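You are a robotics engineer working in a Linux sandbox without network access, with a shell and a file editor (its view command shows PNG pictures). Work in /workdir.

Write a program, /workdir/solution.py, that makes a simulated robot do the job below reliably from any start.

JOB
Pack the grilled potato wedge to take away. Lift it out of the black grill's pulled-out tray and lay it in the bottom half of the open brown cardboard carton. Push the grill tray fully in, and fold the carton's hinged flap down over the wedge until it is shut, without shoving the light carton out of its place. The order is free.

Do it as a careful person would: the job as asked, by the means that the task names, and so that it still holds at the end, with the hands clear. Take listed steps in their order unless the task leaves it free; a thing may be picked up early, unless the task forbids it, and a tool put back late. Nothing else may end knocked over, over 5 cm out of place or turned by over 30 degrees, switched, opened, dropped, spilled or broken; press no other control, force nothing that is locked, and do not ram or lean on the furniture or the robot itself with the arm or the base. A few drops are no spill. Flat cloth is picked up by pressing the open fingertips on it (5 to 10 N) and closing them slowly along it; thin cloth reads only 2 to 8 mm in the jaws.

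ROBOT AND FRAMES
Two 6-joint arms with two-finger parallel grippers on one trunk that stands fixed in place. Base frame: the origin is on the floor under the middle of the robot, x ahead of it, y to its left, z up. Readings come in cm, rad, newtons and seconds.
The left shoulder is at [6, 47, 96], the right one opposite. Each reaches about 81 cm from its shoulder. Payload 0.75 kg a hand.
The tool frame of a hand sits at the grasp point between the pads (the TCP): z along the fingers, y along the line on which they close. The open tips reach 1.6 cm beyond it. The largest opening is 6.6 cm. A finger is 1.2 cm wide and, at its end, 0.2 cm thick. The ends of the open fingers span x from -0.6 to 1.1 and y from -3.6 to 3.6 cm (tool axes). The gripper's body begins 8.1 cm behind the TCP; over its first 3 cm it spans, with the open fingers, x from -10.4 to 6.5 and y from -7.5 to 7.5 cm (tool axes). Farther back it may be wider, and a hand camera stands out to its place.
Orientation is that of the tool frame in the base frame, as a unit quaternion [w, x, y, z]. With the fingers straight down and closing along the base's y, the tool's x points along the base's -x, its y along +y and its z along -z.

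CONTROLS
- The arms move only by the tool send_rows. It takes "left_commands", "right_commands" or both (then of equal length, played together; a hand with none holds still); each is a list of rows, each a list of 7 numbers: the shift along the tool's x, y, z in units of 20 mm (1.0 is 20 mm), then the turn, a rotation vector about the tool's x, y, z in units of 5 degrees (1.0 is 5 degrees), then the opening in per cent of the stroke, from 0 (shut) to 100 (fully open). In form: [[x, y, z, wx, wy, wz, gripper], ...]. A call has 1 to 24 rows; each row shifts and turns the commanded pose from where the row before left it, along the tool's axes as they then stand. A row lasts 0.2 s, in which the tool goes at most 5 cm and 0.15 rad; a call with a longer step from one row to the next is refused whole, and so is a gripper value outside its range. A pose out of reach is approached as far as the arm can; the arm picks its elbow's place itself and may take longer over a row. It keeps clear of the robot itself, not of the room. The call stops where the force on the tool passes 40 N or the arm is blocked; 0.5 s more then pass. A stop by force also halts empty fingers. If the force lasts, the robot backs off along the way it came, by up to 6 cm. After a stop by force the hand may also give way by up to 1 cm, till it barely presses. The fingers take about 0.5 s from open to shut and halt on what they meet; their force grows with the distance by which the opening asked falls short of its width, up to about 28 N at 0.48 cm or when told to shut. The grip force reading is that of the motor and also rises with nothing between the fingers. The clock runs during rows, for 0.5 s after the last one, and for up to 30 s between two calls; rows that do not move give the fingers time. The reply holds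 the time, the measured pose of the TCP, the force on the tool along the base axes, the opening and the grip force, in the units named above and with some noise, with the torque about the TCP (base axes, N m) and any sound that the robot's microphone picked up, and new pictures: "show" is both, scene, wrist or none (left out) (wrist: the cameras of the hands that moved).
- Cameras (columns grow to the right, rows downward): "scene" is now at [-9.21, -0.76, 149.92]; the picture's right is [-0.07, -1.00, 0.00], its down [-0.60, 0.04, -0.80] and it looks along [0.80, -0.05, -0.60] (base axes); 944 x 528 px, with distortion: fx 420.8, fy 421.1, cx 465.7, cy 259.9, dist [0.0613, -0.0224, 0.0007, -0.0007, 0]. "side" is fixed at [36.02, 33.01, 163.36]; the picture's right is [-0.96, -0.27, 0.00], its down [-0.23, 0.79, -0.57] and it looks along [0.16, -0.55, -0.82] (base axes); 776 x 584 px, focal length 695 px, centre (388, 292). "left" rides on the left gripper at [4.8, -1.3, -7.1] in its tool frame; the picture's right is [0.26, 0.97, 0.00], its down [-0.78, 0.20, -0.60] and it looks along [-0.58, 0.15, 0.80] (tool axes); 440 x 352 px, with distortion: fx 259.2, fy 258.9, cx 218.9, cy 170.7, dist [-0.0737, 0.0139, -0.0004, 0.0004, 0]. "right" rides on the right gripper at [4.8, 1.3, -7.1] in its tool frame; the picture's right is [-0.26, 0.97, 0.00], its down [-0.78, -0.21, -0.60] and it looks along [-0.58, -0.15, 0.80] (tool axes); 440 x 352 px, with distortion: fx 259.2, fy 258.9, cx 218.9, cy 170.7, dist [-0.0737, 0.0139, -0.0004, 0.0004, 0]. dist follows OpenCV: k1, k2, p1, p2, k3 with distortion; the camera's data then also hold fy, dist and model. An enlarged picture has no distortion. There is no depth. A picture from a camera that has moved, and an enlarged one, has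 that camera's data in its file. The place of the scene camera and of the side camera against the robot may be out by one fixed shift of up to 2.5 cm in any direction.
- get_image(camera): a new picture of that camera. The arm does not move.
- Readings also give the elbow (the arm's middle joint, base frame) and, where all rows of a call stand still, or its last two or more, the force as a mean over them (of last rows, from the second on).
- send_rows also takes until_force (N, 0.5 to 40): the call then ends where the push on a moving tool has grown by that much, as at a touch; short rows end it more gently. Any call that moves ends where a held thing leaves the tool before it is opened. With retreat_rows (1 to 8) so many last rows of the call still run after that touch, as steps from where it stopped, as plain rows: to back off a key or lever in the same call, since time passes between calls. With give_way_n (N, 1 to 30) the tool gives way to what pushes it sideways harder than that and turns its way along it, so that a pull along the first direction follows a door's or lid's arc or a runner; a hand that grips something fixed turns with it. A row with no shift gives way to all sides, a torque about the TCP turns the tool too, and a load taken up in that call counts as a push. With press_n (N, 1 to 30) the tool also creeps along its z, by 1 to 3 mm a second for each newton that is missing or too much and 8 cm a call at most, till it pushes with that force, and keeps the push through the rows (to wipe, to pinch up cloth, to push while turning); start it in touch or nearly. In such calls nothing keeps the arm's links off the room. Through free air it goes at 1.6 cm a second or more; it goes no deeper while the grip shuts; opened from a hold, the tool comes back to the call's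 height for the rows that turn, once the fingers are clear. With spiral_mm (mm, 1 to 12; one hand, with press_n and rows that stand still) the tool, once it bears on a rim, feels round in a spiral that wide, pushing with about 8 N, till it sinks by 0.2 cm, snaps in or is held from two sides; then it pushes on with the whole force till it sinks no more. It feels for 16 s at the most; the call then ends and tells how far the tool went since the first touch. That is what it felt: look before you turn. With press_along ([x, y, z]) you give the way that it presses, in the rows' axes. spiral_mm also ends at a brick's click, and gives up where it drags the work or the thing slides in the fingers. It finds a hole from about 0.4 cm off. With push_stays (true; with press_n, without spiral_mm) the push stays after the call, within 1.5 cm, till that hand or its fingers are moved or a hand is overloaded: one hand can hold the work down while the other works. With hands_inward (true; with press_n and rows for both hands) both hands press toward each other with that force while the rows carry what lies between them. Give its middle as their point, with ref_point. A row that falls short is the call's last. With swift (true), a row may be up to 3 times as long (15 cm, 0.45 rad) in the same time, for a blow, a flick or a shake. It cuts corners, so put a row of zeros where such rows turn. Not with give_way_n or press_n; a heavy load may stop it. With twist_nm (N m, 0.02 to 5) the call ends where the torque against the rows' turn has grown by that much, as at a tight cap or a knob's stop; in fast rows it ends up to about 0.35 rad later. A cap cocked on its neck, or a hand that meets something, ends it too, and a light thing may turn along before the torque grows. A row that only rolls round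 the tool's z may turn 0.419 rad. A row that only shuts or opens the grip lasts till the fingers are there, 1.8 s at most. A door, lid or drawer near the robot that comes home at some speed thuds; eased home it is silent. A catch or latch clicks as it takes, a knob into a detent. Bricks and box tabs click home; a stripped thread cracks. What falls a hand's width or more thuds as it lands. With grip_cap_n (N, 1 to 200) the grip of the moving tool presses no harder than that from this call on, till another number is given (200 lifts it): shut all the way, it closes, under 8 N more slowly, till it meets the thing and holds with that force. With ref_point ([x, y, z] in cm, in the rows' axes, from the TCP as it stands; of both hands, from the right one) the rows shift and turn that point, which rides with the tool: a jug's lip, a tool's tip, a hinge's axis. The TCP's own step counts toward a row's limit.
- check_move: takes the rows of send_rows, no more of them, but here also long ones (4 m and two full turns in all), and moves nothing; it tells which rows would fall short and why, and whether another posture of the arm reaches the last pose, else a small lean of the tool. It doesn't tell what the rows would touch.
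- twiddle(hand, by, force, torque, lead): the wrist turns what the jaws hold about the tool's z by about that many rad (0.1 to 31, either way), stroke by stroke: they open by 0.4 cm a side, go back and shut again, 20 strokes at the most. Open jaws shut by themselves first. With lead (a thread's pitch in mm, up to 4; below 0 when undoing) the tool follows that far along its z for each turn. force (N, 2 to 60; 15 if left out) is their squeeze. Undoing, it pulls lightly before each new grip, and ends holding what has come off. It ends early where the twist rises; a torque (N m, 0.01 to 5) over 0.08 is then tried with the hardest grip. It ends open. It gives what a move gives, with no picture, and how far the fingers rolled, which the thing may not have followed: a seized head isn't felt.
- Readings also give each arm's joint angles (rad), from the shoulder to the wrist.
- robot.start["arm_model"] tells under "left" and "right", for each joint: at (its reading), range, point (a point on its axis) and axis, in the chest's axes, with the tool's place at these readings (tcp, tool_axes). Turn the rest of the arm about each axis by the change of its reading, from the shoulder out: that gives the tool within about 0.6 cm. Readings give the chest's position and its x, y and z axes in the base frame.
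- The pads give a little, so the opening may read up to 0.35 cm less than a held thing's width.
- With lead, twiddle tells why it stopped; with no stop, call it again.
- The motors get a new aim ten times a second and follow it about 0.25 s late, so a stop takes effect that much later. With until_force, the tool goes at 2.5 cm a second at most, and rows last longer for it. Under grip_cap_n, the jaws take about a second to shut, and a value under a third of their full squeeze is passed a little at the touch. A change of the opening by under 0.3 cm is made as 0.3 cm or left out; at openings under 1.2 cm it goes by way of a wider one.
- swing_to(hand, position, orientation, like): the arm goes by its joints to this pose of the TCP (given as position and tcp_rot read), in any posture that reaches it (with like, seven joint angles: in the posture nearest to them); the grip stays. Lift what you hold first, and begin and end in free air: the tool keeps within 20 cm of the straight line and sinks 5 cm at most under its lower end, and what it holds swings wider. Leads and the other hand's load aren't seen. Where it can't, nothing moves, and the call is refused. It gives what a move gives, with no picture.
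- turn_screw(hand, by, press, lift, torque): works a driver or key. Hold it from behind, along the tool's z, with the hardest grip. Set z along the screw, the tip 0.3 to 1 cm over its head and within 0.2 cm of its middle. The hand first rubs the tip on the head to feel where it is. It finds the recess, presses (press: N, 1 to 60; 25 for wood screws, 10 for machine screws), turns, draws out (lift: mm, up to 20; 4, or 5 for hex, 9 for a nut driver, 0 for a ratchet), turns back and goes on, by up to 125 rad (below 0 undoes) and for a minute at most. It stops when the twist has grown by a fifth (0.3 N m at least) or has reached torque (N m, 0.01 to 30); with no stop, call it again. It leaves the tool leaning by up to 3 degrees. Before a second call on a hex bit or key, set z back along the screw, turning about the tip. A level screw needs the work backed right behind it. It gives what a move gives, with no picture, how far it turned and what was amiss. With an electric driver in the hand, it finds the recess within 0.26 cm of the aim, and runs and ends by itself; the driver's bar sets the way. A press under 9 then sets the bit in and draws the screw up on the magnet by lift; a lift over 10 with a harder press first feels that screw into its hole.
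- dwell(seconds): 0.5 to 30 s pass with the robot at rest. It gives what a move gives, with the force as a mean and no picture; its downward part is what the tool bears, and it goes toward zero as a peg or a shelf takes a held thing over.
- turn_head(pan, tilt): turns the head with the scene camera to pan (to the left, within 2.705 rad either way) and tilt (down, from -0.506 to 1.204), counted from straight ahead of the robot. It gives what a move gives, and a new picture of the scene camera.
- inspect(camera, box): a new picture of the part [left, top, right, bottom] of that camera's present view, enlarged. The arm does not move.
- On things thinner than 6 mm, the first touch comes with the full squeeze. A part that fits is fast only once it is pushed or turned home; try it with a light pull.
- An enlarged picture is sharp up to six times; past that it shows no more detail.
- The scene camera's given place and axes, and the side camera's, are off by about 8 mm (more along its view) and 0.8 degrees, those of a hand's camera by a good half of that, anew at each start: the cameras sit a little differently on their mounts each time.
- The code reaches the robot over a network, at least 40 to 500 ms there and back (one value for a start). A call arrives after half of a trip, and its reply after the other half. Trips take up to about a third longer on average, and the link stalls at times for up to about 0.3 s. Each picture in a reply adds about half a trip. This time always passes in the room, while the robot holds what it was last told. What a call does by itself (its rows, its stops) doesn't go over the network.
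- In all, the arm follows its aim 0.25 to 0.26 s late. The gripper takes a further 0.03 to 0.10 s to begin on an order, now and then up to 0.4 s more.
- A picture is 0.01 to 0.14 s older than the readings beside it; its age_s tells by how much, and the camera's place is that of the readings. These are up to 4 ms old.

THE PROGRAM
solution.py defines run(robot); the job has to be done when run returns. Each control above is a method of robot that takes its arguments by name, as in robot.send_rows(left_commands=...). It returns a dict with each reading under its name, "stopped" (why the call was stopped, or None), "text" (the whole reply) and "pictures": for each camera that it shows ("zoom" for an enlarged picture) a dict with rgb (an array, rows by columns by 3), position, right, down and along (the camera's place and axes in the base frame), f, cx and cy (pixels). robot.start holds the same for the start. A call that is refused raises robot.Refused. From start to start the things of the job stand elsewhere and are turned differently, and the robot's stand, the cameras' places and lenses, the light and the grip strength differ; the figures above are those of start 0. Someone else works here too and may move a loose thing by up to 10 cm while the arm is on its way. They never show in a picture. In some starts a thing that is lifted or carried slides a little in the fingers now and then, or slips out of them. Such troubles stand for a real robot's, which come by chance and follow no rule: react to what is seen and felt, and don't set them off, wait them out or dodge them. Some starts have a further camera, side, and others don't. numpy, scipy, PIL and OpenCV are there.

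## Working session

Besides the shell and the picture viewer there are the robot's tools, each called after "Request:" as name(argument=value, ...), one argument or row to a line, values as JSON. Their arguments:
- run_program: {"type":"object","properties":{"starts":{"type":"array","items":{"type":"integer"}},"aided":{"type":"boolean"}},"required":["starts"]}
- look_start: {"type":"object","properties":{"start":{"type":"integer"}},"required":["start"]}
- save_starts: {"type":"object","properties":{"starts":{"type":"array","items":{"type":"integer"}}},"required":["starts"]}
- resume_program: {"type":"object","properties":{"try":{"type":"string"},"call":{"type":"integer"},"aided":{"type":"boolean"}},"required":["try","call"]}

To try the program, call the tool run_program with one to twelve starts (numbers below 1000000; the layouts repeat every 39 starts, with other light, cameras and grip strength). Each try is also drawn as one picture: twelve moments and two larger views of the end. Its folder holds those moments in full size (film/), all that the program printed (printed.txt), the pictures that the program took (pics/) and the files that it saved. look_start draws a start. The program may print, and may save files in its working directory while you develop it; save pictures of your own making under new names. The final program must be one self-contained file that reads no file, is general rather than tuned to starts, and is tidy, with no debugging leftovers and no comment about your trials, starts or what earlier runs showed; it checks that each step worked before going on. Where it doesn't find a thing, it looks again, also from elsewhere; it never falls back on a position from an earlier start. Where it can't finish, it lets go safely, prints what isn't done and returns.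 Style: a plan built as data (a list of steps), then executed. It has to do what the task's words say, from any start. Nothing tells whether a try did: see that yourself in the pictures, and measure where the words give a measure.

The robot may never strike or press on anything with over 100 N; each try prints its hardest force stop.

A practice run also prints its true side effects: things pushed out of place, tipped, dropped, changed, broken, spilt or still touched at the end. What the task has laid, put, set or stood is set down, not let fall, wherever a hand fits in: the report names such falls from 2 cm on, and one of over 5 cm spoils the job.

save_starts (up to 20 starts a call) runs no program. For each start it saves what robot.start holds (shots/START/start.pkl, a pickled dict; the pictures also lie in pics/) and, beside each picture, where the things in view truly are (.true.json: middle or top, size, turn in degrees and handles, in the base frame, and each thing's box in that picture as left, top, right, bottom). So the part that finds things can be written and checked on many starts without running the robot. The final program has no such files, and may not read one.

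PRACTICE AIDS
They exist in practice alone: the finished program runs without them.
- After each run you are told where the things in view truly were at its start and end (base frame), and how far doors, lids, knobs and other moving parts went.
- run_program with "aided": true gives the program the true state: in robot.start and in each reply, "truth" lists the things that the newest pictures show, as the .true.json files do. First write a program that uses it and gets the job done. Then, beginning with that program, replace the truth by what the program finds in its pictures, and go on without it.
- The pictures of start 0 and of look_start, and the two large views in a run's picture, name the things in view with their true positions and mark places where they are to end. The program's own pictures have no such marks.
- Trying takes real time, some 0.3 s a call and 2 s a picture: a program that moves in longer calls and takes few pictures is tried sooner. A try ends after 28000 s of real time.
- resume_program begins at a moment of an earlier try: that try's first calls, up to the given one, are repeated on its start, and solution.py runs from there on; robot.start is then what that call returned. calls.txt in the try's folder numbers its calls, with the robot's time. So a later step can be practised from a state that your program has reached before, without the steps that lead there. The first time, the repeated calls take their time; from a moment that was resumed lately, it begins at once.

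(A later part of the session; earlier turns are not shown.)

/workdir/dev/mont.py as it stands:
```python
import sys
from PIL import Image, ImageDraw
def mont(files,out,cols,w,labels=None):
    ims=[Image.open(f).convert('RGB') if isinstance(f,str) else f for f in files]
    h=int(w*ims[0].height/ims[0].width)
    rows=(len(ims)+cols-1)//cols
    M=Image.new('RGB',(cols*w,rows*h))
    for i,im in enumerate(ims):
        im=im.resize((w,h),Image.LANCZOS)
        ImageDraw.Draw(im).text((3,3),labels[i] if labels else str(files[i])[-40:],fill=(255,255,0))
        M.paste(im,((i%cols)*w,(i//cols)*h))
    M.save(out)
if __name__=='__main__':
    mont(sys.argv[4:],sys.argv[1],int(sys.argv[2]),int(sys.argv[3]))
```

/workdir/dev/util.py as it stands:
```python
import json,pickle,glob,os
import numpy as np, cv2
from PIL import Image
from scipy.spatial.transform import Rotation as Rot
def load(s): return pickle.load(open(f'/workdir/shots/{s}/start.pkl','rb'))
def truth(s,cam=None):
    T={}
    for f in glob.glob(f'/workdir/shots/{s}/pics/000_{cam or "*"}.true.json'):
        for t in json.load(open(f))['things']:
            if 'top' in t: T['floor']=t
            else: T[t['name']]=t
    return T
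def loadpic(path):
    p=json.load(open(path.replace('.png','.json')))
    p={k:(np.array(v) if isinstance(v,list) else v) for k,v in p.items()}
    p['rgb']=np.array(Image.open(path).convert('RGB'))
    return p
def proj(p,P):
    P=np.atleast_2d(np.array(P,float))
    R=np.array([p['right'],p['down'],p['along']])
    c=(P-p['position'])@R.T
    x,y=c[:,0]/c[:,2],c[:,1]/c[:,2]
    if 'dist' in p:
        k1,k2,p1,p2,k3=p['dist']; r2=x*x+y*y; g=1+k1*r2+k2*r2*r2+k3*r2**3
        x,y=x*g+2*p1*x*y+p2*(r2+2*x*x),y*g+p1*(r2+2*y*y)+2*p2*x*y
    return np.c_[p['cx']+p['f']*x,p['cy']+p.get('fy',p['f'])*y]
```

Request:
run_program(
  starts=[5],
  aided=true,
)

```text
start 5: the program ran to its end; ended at 32 s after 21 calls; force stops 0; side effects: none; picture: runs/005_start5/film.png
truly, at the start (base frame, cm): potato wedge middle [43.3, -39.1, 82.7], turned 0.0 degrees; burger box top [33.9, -6.5, 80.2], turned 24.0 degrees; grill tray middle [40.2, -35.2, 82.2], slid to 17.0 (shut 0.0, open 19.0); burger box lid middle [29.3, 3.8, 89.0], turned to 110.2 degrees (shut 0.0, open 165.0); mince toast middle [43.0, 77.0, 97.8], turned -20.0 degrees; glass plate middle [43.0, 77.0, 96.7], turned -90.0 degrees; baking tray middle [53.5, 77.5, 96.2], turned 0.0 degrees; party grill middle [61.5, -34.0, 84.6], turned -86.0 degrees; tongs middle [62.1, 77.9, 97.5], turned -20.0 degrees; white cheese piece middle [38.0, 20.0, 81.5], turned -90.0 degrees; food box middle [62.8, 78.5, 98.9], turned 0.0 degrees; burger box middle [33.9, -6.5, 81.8], turned 24.0 degrees; olive tongs middle [66.6, 20.4, 90.7], turned -85.0 degrees; tongs arm middle [64.1, 79.6, 97.4], turned to -0.0 degrees (shut 0.0, open 15.0)
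truly, at the end (base frame, cm): potato wedge middle [43.3, -39.1, 82.7], turned 0.0 degrees; burger box top [33.9, -6.5, 80.2], turned 24.0 degrees; grill tray middle [40.2, -35.2, 82.2], slid to 17.0 (shut 0.0, open 19.0); burger box lid middle [29.3, 3.8, 89.0], turned to 110.2 degrees (shut 0.0, open 165.0); mince toast middle [43.0, 77.0, 97.8], turned -20.0 degrees; glass plate middle [43.0, 77.0, 96.7], turned -90.0 degrees; baking tray middle [53.5, 77.5, 96.2], turned 0.0 degrees; tongs middle [62.1, 77.9, 97.5], turned -20.0 degrees; white cheese piece middle [38.0, 20.0, 81.5], turned -90.0 degrees; food box middle [62.8, 78.5, 98.9], turned 0.0 degrees; olive tongs middle [66.6, 20.4, 90.7], turned -85.0 degrees; tongs arm middle [64.1, 79.6, 97.4], turned to -0.0 degrees (shut 0.0, open 15.0)
truly, parts that move: grill tray slides from 0 (shut) to 190 (open) mm: 170 at the start, 170 to 170 on the way, 170 at the end; burger box lid turns from 0 (shut) to 165 (open) degrees: 110.2 at the start, 110.2 to 110.2 on the way, 110.2 at the end; tongs arm turns from 0 (shut) to 15 (open) degrees: -0 at the start, -0 to -0 on the way, -0 at the end
 right 5.2 at [ 35.89 -10.17 124.85] err [-0.11 -0.17 -0.15] [-0.56 -0.11 -0.62] F [-12.9, -8.2, -13.0] w 6.6 0.2 None 
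shape 20 100 right 7.1 at [ 35.97   3.99 129.67] err [-0.03 -0.01 -0.33] [-0.5  -0.37  0.15] F [-6.4, -7.4, -2.0] w 6.6 0.1 None 
settle right 7.9 at [ 35.93   4.03 129.77] err [-0.07  0.03 -0.23] [-0.23 -0.08  0.04] F [-4.6, -7.0, -1.7] w 6.6 0.1 None 
shape 20 0 right 9.2 at [ 36.02   4.09 129.64] err [ 0.02  0.09 -0.36] [-0.47 -0.19 -0.03] F [-9.6, -11.9, -8.0] w 0.0 25.7 None 
settle right 10.0 at [ 36.02   4.09 129.65] err [ 0.02  0.09 -0.35] [-0.47 -0.19 -0.03] F [-11.0, -11.1, -8.3] w 0.0 25.9 None 
shape 110 0 right 13.6 at [ 35.97   4.12 129.68] err [-0.03  0.12 -0.32] [-0.43 -0.29 -0.09] F [-7.3, -7.5, -4.9] w 0.0 25.7 None 
settle right 14.4 at [ 35.97   4.13 129.68] err [-0.03  0.13 -0.32] [-0.41 -0.21 -0.01] F [-4.3, -5.4, -2.4] w 0.0 26.3 None 
shape 110 100 right 15.7 at [ 35.97   4.14 129.69] err [-0.03  0.14 -0.31] [-0.41 -0.21 -0.01] F [-7.3, -7.1, -5.6] w 6.56 0.1 None 
settle right 16.5 at [ 35.97   4.14 129.7 ] err [-0.03  0.14 -0.3 ] [-0.41 -0.21 -0.01] F [-6.3, -7.6, -5.7] w 6.56 0.2 None 
shape -70 0 right 23.2 at [ 35.96   4.17 129.72] err [-0.04  0.17 -0.28] [-0.59  0.19 -0.06] F [-4.7, -5.7, -2.9] w 0.0 26.0 None 
settle right 24.0 at [ 35.96   4.17 129.72] err [-0.04  0.17 -0.28] [-0.57 -0.05  0.02] F [-4.2, -5.5, -1.4] w 0.0 25.6 None 
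 right 30.3 at [ 29.79 -35.08 120.35] err [-0.21 -0.08  0.35] [ 0.57 -1.15  0.34] F [-0.7, 0.7, 1.0] w 6.6 0.0 None
```

```bash
cd /workdir/runs/005_start5/pics; ls *zoom.png; python3 ../../../dev/mont.py ../../../dev/m1.png 2 944 $(ls *zoom.png | head -6) $(ls *scene.png | tail -1); grep shape ../printed.txt
```

```text
006_zoom.png
009_zoom.png
012_zoom.png
015_zoom.png
020_zoom.png
shape 20 100 right 7.1 at [ 35.97   3.99 129.67] err [-0.03 -0.01 -0.33] [-0.5  -0.37  0.15] F [-6.4, -7.4, -2.0] w 6.6 0.1 None 
shape 20 0 right 9.2 at [ 36.02   4.09 129.64] err [ 0.02  0.09 -0.36] [-0.47 -0.19 -0.03] F [-9.6, -11.9, -8.0] w 0.0 25.7 None 
shape 110 0 right 13.6 at [ 35.97   4.12 129.68] err [-0.03  0.12 -0.32] [-0.43 -0.29 -0.09] F [-7.3, -7.5, -4.9] w 0.0 25.7 None 
shape 110 100 right 15.7 at [ 35.97   4.14 129.69] err [-0.03  0.14 -0.31] [-0.41 -0.21 -0.01] F [-7.3, -7.1, -5.6] w 6.56 0.1 None 
shape -70 0 right 23.2 at [ 35.96   4.17 129.72] err [-0.04  0.17 -0.28] [-0.59  0.19 -0.06] F [-4.7, -5.7, -2.9] w 0.0 26.0 None 
```

View /workdir/dev/m1.png

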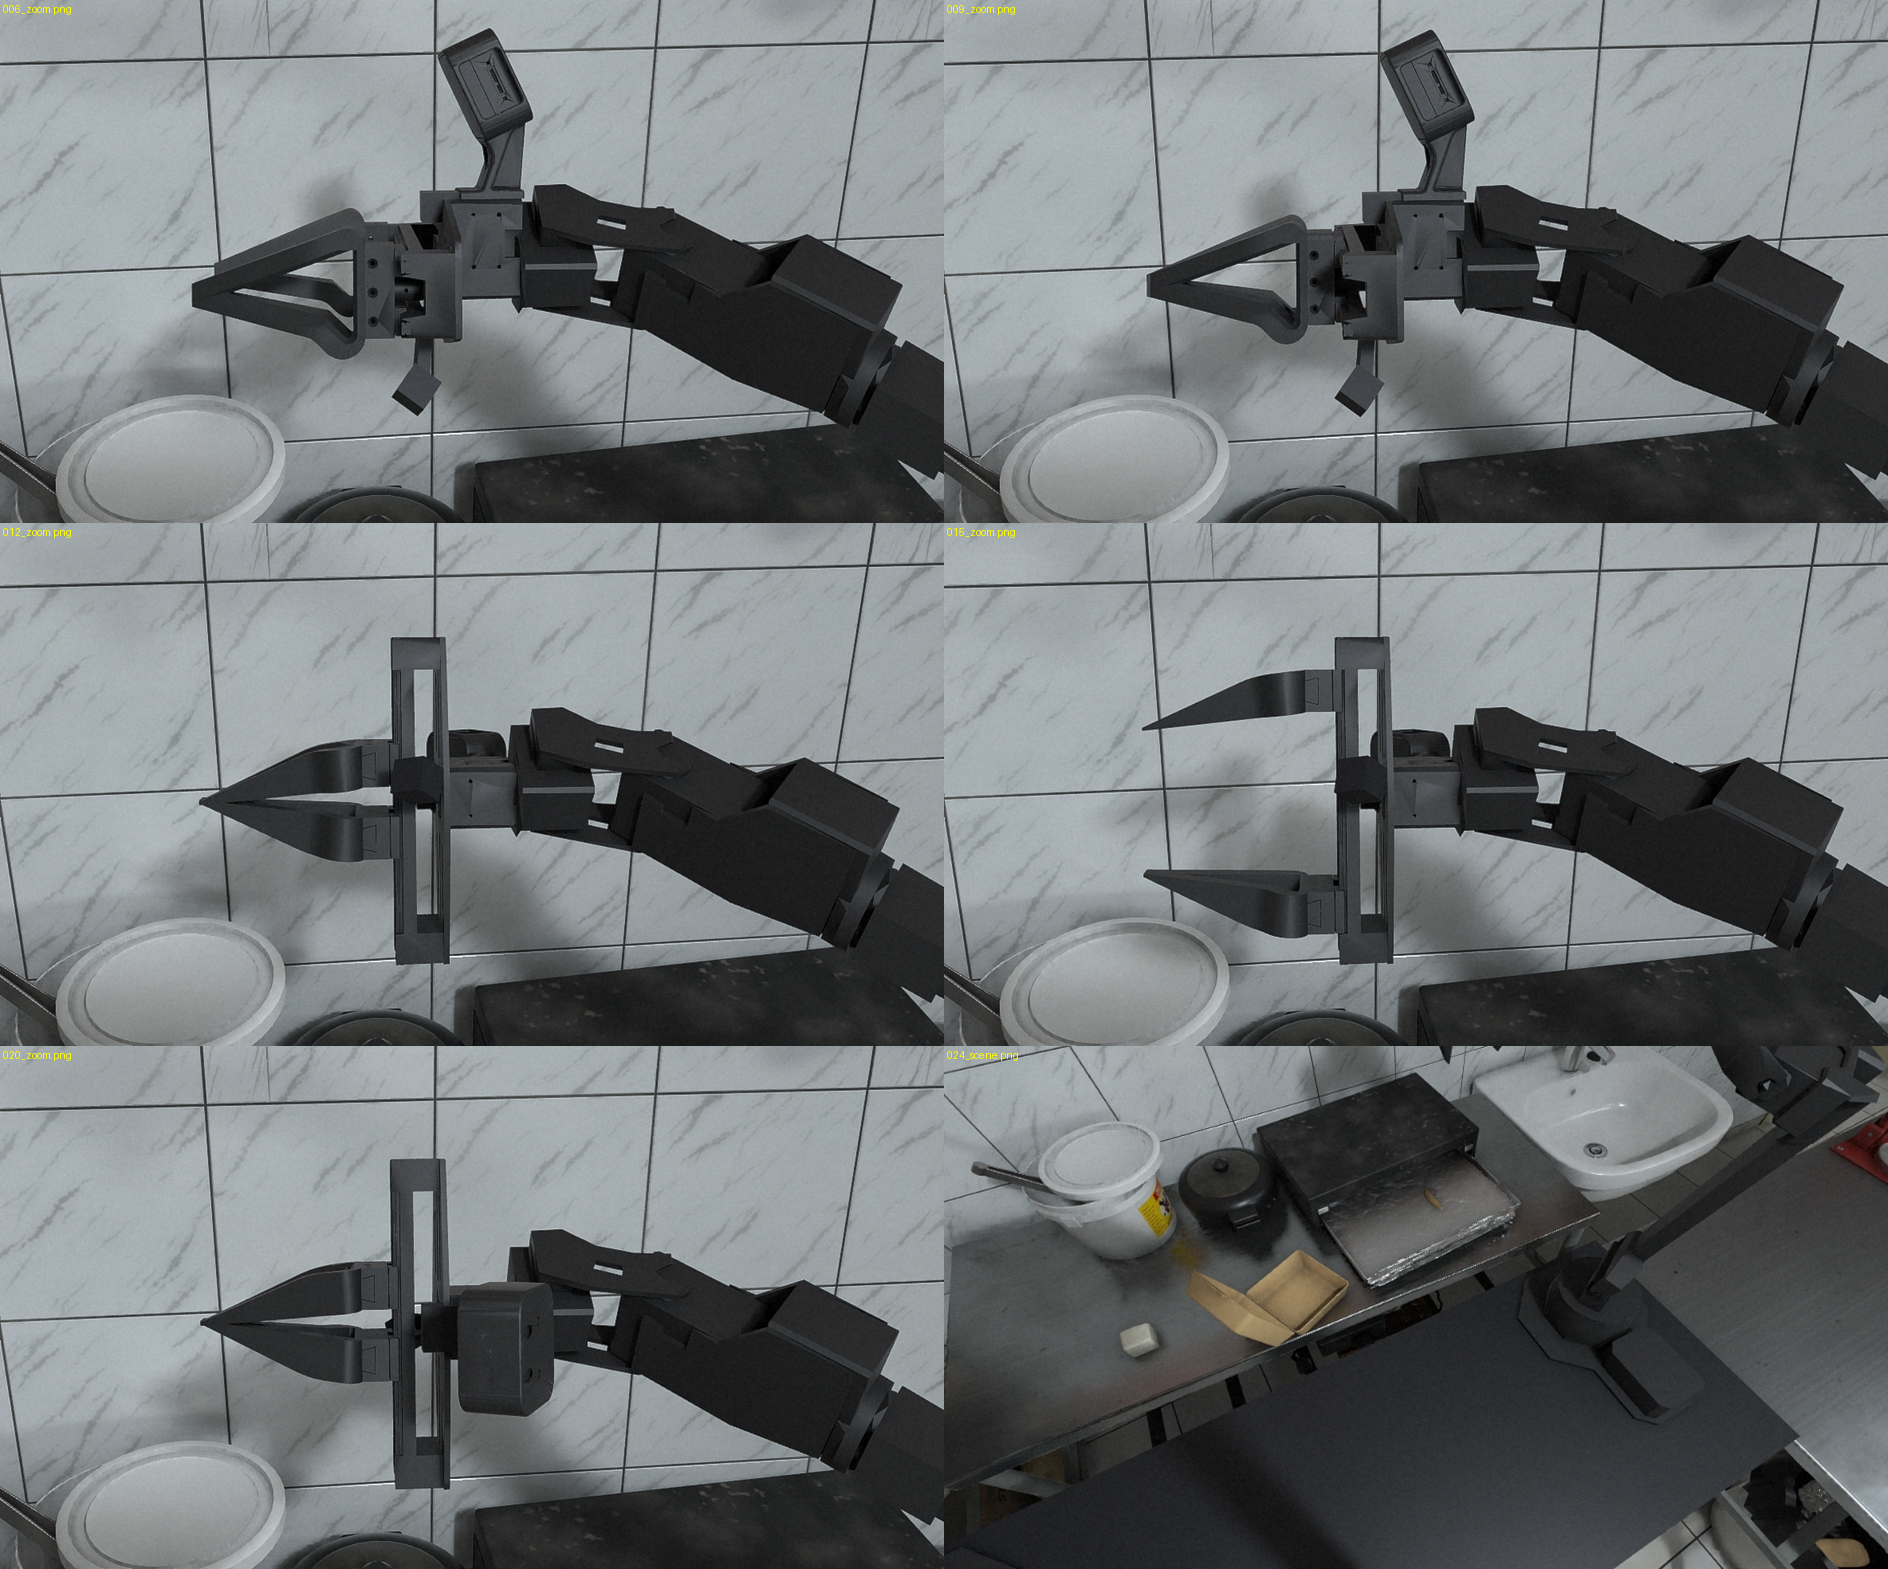

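```bash
cd /workdir; cat > dev/t_feat.py <<'E'
import sys; sys.path.insert(0,'dev')
from util import *
from mont import mont
def balance(rgb):
    im=rgb.astype(np.float32)
    s=im[::3,::3].reshape(-1,3); s=s[(s.max(1)<245)&(s.min(1)>25)]
    lr=np.log(s/s[:,1:2])
    ok=np.abs(lr[:,0]-lr[:,2])<0.3
    g=np.exp(np.median(lr[ok],axis=0))
    return im/g,g
def tan(rgb):
    im,g=balance(rgb)
    im=cv2.GaussianBlur(im,(0,0),0.7)
    R,G,B=im[...,0],im[...,1],im[...,2]
    return ((R+G)/2-B)/((R+G)/2+20),g
ims=[];lab=[]
for s in range(int(sys.argv[1]),int(sys.argv[2])):
    d=load(s);T=truth(s,'scene');p=d['pictures']['scene']
    u=proj(p,np.array(T['grill tray']['centre'])+[0,18,0])[0].astype(int)
    t,g=tan(p['rgb'])
    box=(u[0]-160,u[1]-90,u[0]+160,u[1]+90)
    ims.append(Image.fromarray(p['rgb']).crop(box));lab.append(f'{s} {g.round(2)}')
    c=cv2.applyColorMap(np.clip(t*255/0.6,0,255).astype(np.uint8),cv2.COLORMAP_TURBO)[...,::-1]
    ims.append(Image.fromarray(c).crop(box));lab.append('')
mont(ims,'dev/m1.png',4,480,lab)
E
python3 dev/t_feat.py 0 12
```

```text
(no output)
```

View /workdir/dev/m1.png

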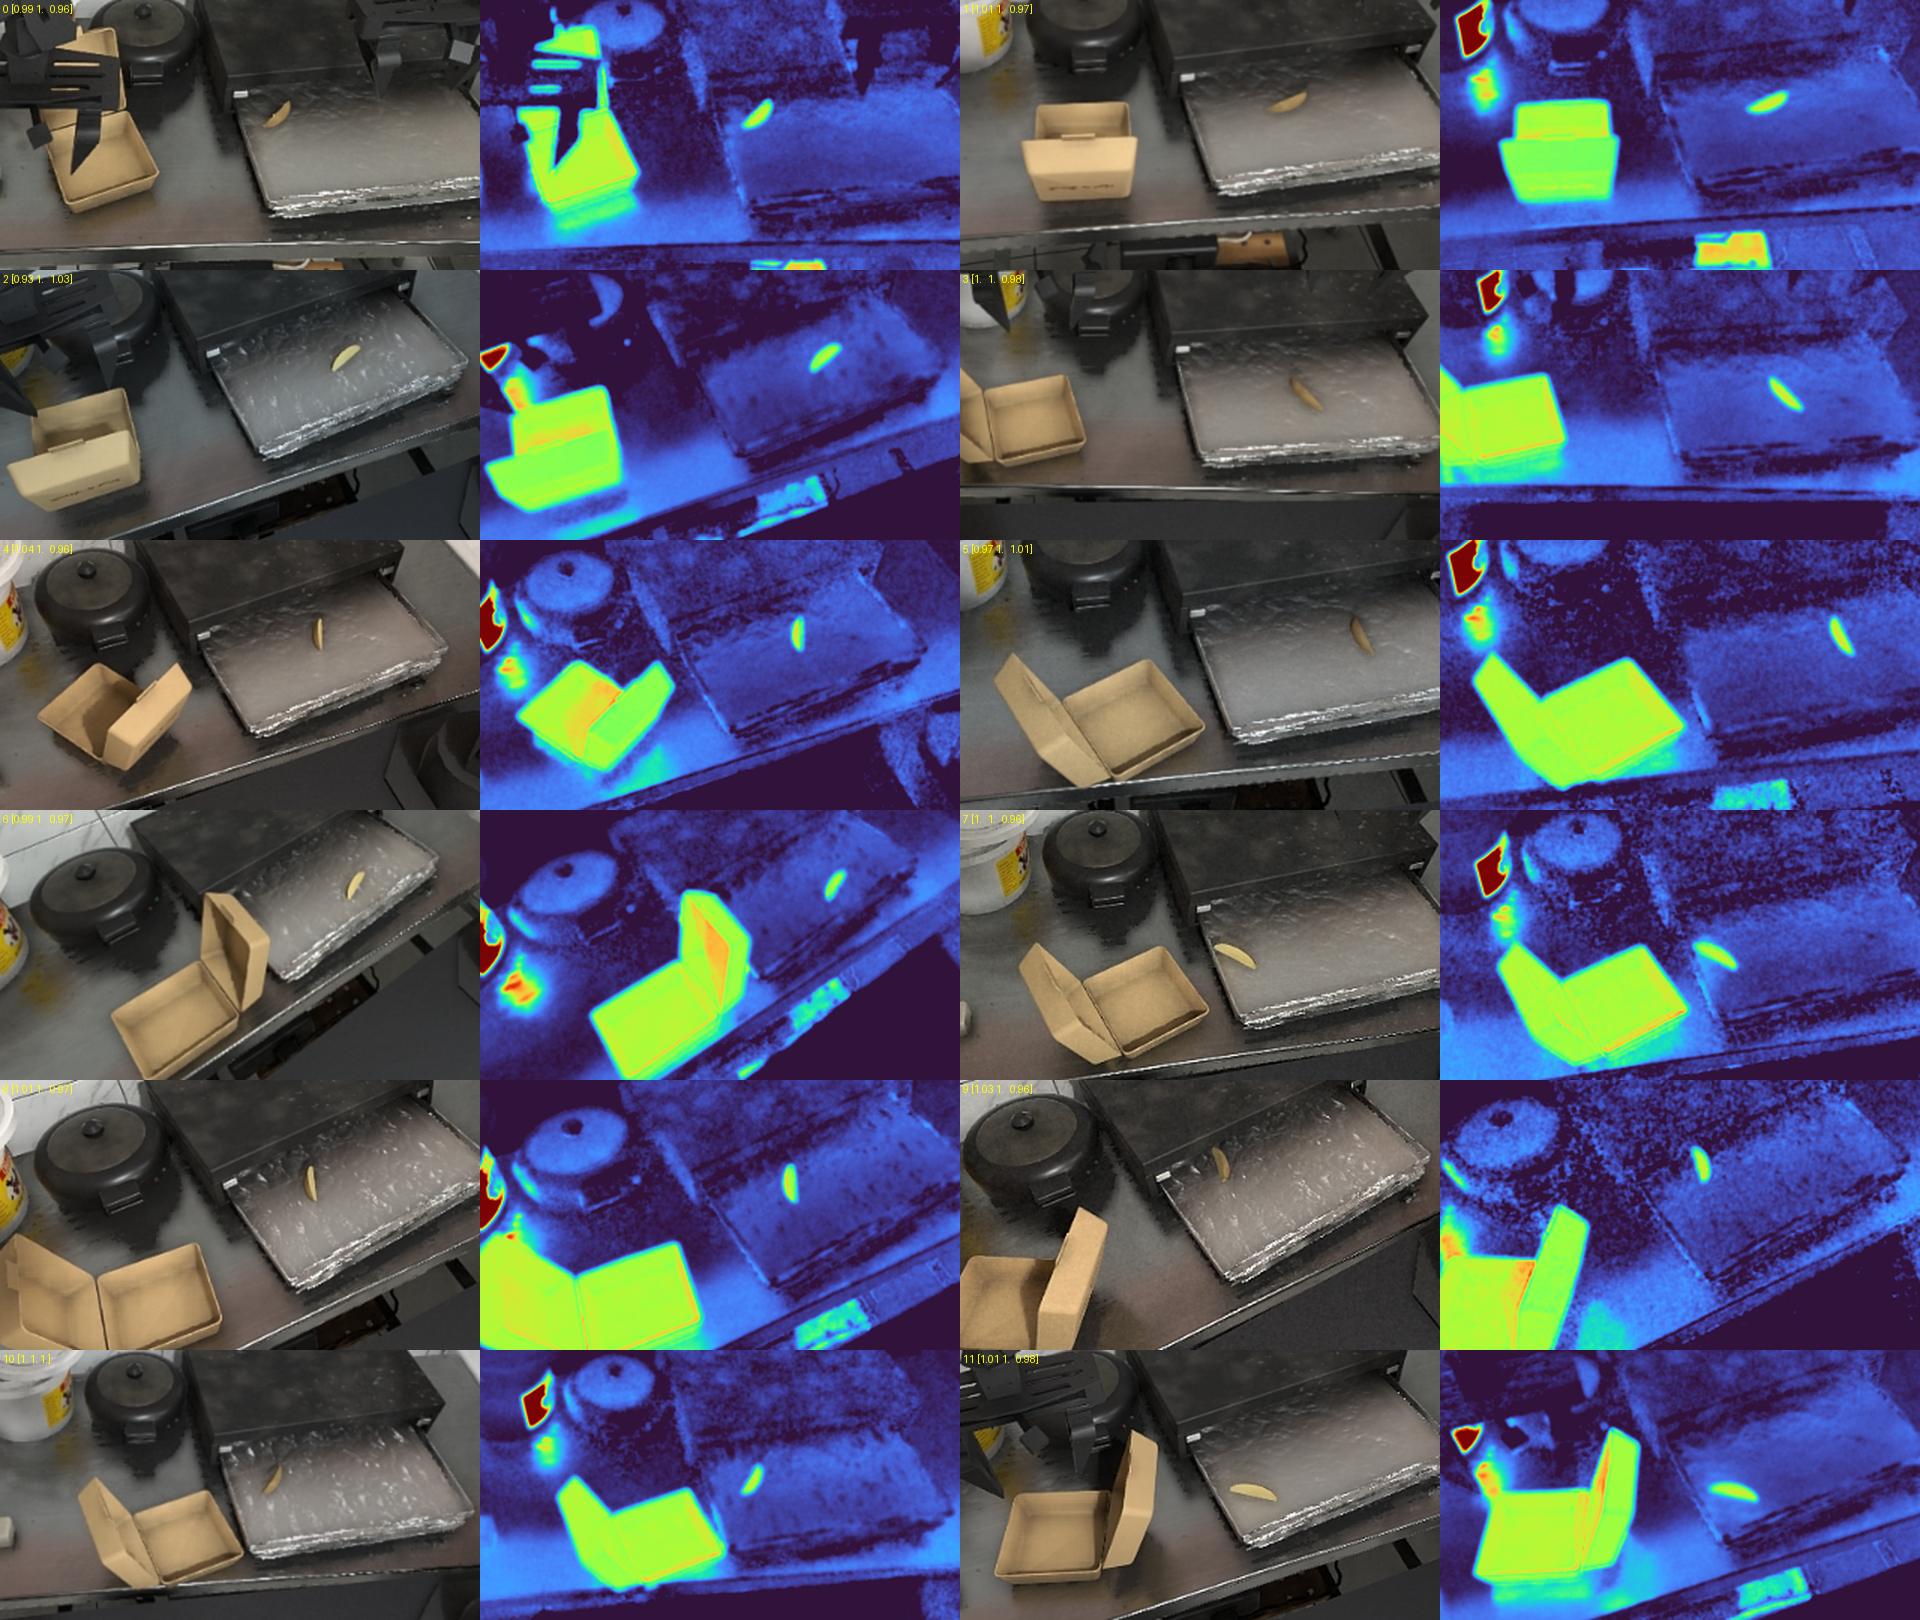

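```bash
cd /workdir; cat > dev/fit0.py <<'E'
import sys; sys.path.insert(0,'/workdir/dev')
from util import *
from scipy.ndimage import map_coordinates
from scipy.optimize import least_squares
Z=np.array([0,0,1.])
def rot(v): return cv2.Rodrigues(np.asarray(v,float))[0]
def balance(rgb):
    im=rgb.astype(np.float32)
    s=im[::3,::3].reshape(-1,3); s=s[(s.max(1)<245)&(s.min(1)>25)]
    lr=np.log(s/s[:,1:2])
    ok=np.abs(lr[:,0]-lr[:,2])<0.3
    return im/np.exp(np.median(lr[ok],axis=0))
def feats(rgb):
    im=cv2.GaussianBlur(balance(rgb),(0,0),0.7)
    Y=(im[...,0]+im[...,1])/2;c=Y-im[...,2]
    return c/(Y+20),c,Y
def ring(half,r,halfy=None):
    hy=half if halfy is None else halfy
    return np.array([[sx*(half-r+r*np.cos(a)),sy*(hy-r+r*np.sin(a))] for sx in(1,-1) for sy in(1,-1) for a in np.linspace(0,np.pi/2,4)])
SH=dict(base=5.6,rim=6.5,h=3.6,r=0.8,hinge=6.65,lrim=6.6,ltop=5.6,ld=3.5,lc=6.65,tabw=1.8,tabl=13.9,lz=0.)
def carton(v,S=SH):
    x,y,z,yaw,th=v[:5]
    f=np.array([np.cos(yaw),np.sin(yaw),0]);s=np.cross(Z,f);o=np.array([x,y,z])
    def shell(o,u,n,a,b,d):
        A=ring(a,S['r']);B=ring(b,S['r'])
        return np.r_[o+A[:,:1]*u+A[:,1:]*s,o+d*n+B[:,:1]*u+B[:,1:]*s]
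    H=o-S['hinge']*f+S['h']*Z;u=np.cos(th)*f+np.sin(th)*Z;n=np.cos(th)*Z-np.sin(th)*f
    tab=np.array([H+a*u+b*s+c*n for a in(12.9,S['tabl']) for b in(-S['tabw'],S['tabw']) for c in(0.1,0.25)])
    return [shell(o,f,Z,S['base'],S['rim'],S['h']),shell(H+S['lc']*u+S['lz']*n,u,n,S['lrim'],S['ltop'],S['ld']-S['lz']),tab]
def view(p,P,e,pivot): return proj(p,pivot+(P-pivot)@rot(e))
def contour(p,parts,e,pivot,step=4):
    U=[view(p,P,e,pivot) for P in parts];hulls=[cv2.convexHull(u.astype(np.float32),returnPoints=False)[:,0] for u in U]
    off=np.cumsum([0]+[len(P) for P in parts]);out=[]
    for k,(u,h) in enumerate(zip(U,hulls)):
        c=u.mean(0)
        for i,j in zip(h,np.roll(h,-1)):
            d=u[j]-u[i];L=np.linalg.norm(d);m=int(L/step+0.5)
            if m==0: continue
            n=np.array([d[1],-d[0]])/L
            if n@(u[i]-c)<0:n=-n
            for t in (np.arange(m)+.5)/m:
                q=u[i]+t*d
                if all(cv2.pointPolygonTest(U[o][hulls[o]].astype(np.float32),(float(q[0]),float(q[1])),True)<-2 for o in range(len(parts)) if o!=k):
                    out.append((off[k]+i,off[k]+j,t,*n))
    o=np.array(out);return o[:,0].astype(int),o[:,1].astype(int),o[:,2:3],o[:,3:]
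def match(F,u,n,reach):
    tan,c,Y=F
    t=np.arange(-reach-3,reach+3.01,0.5)
    Q=u[:,None]+t[None,:,None]*n[:,None]
    S=lambda I:map_coordinates(I,[Q[...,1]-0.5,Q[...,0]-0.5],order=1,cval=np.nan)
    T=S(tan);C=S(c)
    g=(C[:,4:-8]-C[:,8:-4]); tt=t[6:-6]
    inside=T[:,:-12];outside=T[:,12:]
    sc=np.where((inside>0.24)&(outside<inside+0.03),g,0);sc=np.nan_to_num(sc)
    sc=sc*np.exp(-0.5*(tt/reach*1.2)**2)*np.clip((inside-outside)/0.12,0.05,1)
    sc=np.nan_to_num(sc)
    k=sc.argmax(1);i=np.arange(len(k))
    idx=np.clip(k[:,None]+np.arange(-3,4),0,len(tt)-1);w=np.clip(np.nan_to_num(g)[i[:,None],idx]-0.5*np.nan_to_num(g)[i,k][:,None],0,None)+1e-9
    d=(w*tt[idx]).sum(1)/w.sum(1)
    return u+d[:,None]*n,np.clip(sc[i,k]/15,0,1)*(sc[i,k]>3)
def fit(p,v0,sig,pivot,S=SH,reaches=(20,12,6,3,2),F=None):
    F=F or feats(p['rgb']);v=np.array(v0,float);v0=v.copy()
    for reach in reaches:
        I,J,t,n=contour(p,carton(v,S),v[5:],pivot)
        def pts(v,S=S):
            P=np.concatenate(carton(v,S));return view(p,P[I]*(1-t)+P[J]*t,v[5:],pivot)
        q,w=match(F,pts(v),n,reach)
        res=lambda v,S=S,q=q,n=n,w=w,pts=pts:((pts(v,S)-q)*n).sum(1)*w
        r=least_squares(lambda v:np.r_[res(v),(v-v0)/sig*1.5],v,loss='soft_l1',f_scale=max(0.5,reach/6),x_scale=sig);v=r.x
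    return v,res,(q,w)
def draw(p,v,pivot,qw=None,S=SH,k=1):
    im=cv2.resize(p['rgb'],None,fx=k,fy=k,interpolation=cv2.INTER_CUBIC)
    for P in carton(v,S):
        u=view(p,P,v[5:],pivot)*k;cv2.polylines(im,[cv2.convexHull(((u-.5)*16).astype(np.int32))],True,(0,255,255),1,cv2.LINE_AA,4)
    if qw:
        for a,w in zip(*qw):
            if w>0:cv2.circle(im,tuple((a*k).astype(int).tolist()),1,(int(255*w),0,255-int(255*w)),-1)
    return Image.fromarray(im)
def truev(T):
    if isinstance(T,list):T={('floor' if 'top' in t else t['name']):t for t in T}
    c=np.array(T['floor']['top']);l=T['burger box lid']
    return np.array([c[0],c[1],80,np.radians(T['floor']['yaw']-90),np.radians(l['now']),0,0,0])
E
cat > dev/t_shape.py <<'E'
from fit0 import *
from mont import mont
np.set_printoptions(precision=2,suppress=True,linewidth=170)
pics=[]
for s in (5,12,13):
    L=pickle.load(open(f'/workdir/runs/004_start{s}/log.pkl','rb'))
    pics+= [(r['pictures']['zoom'],truev(L[0][1]['truth'])) for t,r in L if t=='carton']
for s in (0,1,3,4,7,8,10,11,14,15,16,17,18,19):
    pics.append((load(s)['pictures']['side'],truev(truth(s))))
sig=np.array([3,3,2,.03,.002,.015,.015,.015])
S=dict(SH);vs=[]
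for p,v0 in pics:
    F=feats(p['rgb']);m=(F[0]>0.26).astype(np.float32)
    R=np.zeros(m.shape,np.uint8)
    for P in carton(v0): cv2.fillConvexPoly(R,cv2.convexHull(proj(p,P).astype(np.int32)),1)
    c=cv2.matchTemplate(np.pad(m*2-1,100),R.astype(np.float32),cv2.TM_CCORR);dy,dx=np.array(np.unravel_index(c.argmax(),c.shape))-100
    d=np.linalg.norm(v0[:3]-p['position'])/p['f'];v=v0.copy();v[:3]+=d*(dx*p['right']+dy*p['down']);vs.append(v)
keys=['base','r','lrim','ltop','ld','lc','tabw','tabl','hinge']
for it in range(4):
    out=[fit(p,v,sig,p['position'],S,reaches=(10,5,3,2) if it==0 else (3,2)) for (p,_),v in zip(pics,vs)]
    v0=np.array([o[0] for o in out])
    def R(x):
        S2={**S,**dict(zip(keys,x[:len(keys)]))};V=x[len(keys):].reshape(-1,8)
        return np.concatenate([np.r_[o[1](v,S2),(v-a)/sig] for o,v,a in zip(out,V,vs)])
    r=least_squares(R,np.r_[[S[k] for k in keys],v0.ravel()],loss='soft_l1',f_scale=.5,max_nfev=6,x_scale=np.r_[np.ones(len(keys))*.3,np.tile(sig,len(pics))])
    S.update(zip(keys,r.x[:len(keys)]));vs=list(r.x[len(keys):].reshape(-1,8));print({k:round(float(v),2) for k,v in S.items()},np.median(np.abs(r.fun)))
ims=[]
for (p,t),v,o in zip(pics,vs,out):
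    print((v-t)[:3],np.degrees((v-t)[3:]))
    u=view(p,np.concatenate(carton(v)),v[5:],p['position']);c=(u.min(0)+u.max(0));h=(u.max(0)-u.min(0)).max()*1.1
    ims.append(draw(p,v,p['position'],o[2],S,2).crop((c[0]-h,c[1]-h,c[0]+h,c[1]+h)))
mont(ims[:9],'/workdir/dev/m1.png',3,640,['']*20)
E
cd dev; time python3 t_shape.py
```

```text
{'base': 5.51, 'rim': 6.5, 'h': 3.6, 'r': 0.73, 'hinge': 6.6, 'lrim': 6.51, 'ltop': 5.63, 'ld': 3.46, 'lc': 6.68, 'tabw': 1.85, 'tabl': 16.31, 'lz': 0.0} 0.09328156229005877
{'base': 5.47, 'rim': 6.5, 'h': 3.6, 'r': 0.71, 'hinge': 6.6, 'lrim': 6.5, 'ltop': 5.65, 'ld': 3.45, 'lc': 6.72, 'tabw': 1.81, 'tabl': 15.86, 'lz': 0.0} 0.06937224677767317
{'base': 5.46, 'rim': 6.5, 'h': 3.6, 'r': 0.71, 'hinge': 6.61, 'lrim': 6.49, 'ltop': 5.66, 'ld': 3.45, 'lc': 6.72, 'tabw': 1.84, 'tabl': 15.28, 'lz': 0.0} 0.06867749130751871
{'base': 5.46, 'rim': 6.5, 'h': 3.6, 'r': 0.71, 'hinge': 6.61, 'lrim': 6.49, 'ltop': 5.66, 'ld': 3.45, 'lc': 6.72, 'tabw': 1.85, 'tabl': 14.89, 'lz': 0.0} 0.07073502598927357
[ 0.01 -1.37 -0.16] [-0.16  0.35 -0.34  0.42  0.05]
[-1.61 -0.55 -1.04] [ 0.12 -0.05  1.31 -0.31 -0.12]
[ 0.33 -1.21 -1.92] [ 0.83 -0.12 -0.73  0.64 -0.1 ]
[ 1.02 -1.   -0.55] [ 0.33  0.02 -0.09 -0.4  -0.09]
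[ 1.44 -0.31 -0.75] [-1.16  0.02  0.07 -0.42  0.15]
[ 0.31  0.18 -0.53] [ 0.08  0.01 -0.35  0.02  0.01]
[ 1.22  2.96 -2.01] [-0.15 -0.08  1.26 -0.48  0.09]
[-0.24 -0.86 -1.44] [ 0.47 -0.03 -0.26 -0.48 -0.04]
[-1.12 -0.56 -1.93] [ 0.01 -0.04  0.    0.27 -0.03]
[-0.37  0.49 -1.14] [ 0.43  0.01 -0.01  0.37 -0.11]
[-0.09 -1.46 -0.97] [-0.04  0.03 -0.16 -0.33  0.01]
[-0.72  0.14  0.33] [-0.33 -0.06  0.17 -0.11  0.11]
[0.34 0.84 0.26] [ 0.35  0.01  0.04 -0.08 -0.07]
[ 1.91 -0.8   0.28] [ 0.03 -0.   -0.07 -0.38  0.04]
[-0.98 -1.44 -1.75] [ 0.43 -0.08 -0.95  0.55 -0.07]
[ 0.84  0.61 -1.01] [ 0.38 -0.   -0.02 -0.2  -0.09]
[ 0.76  1.11 -1.49] [-0.07 -0.08  0.47 -0.17  0.02]
real	0m36.583s
user	0m39.101s
sys	0m0.445s
```

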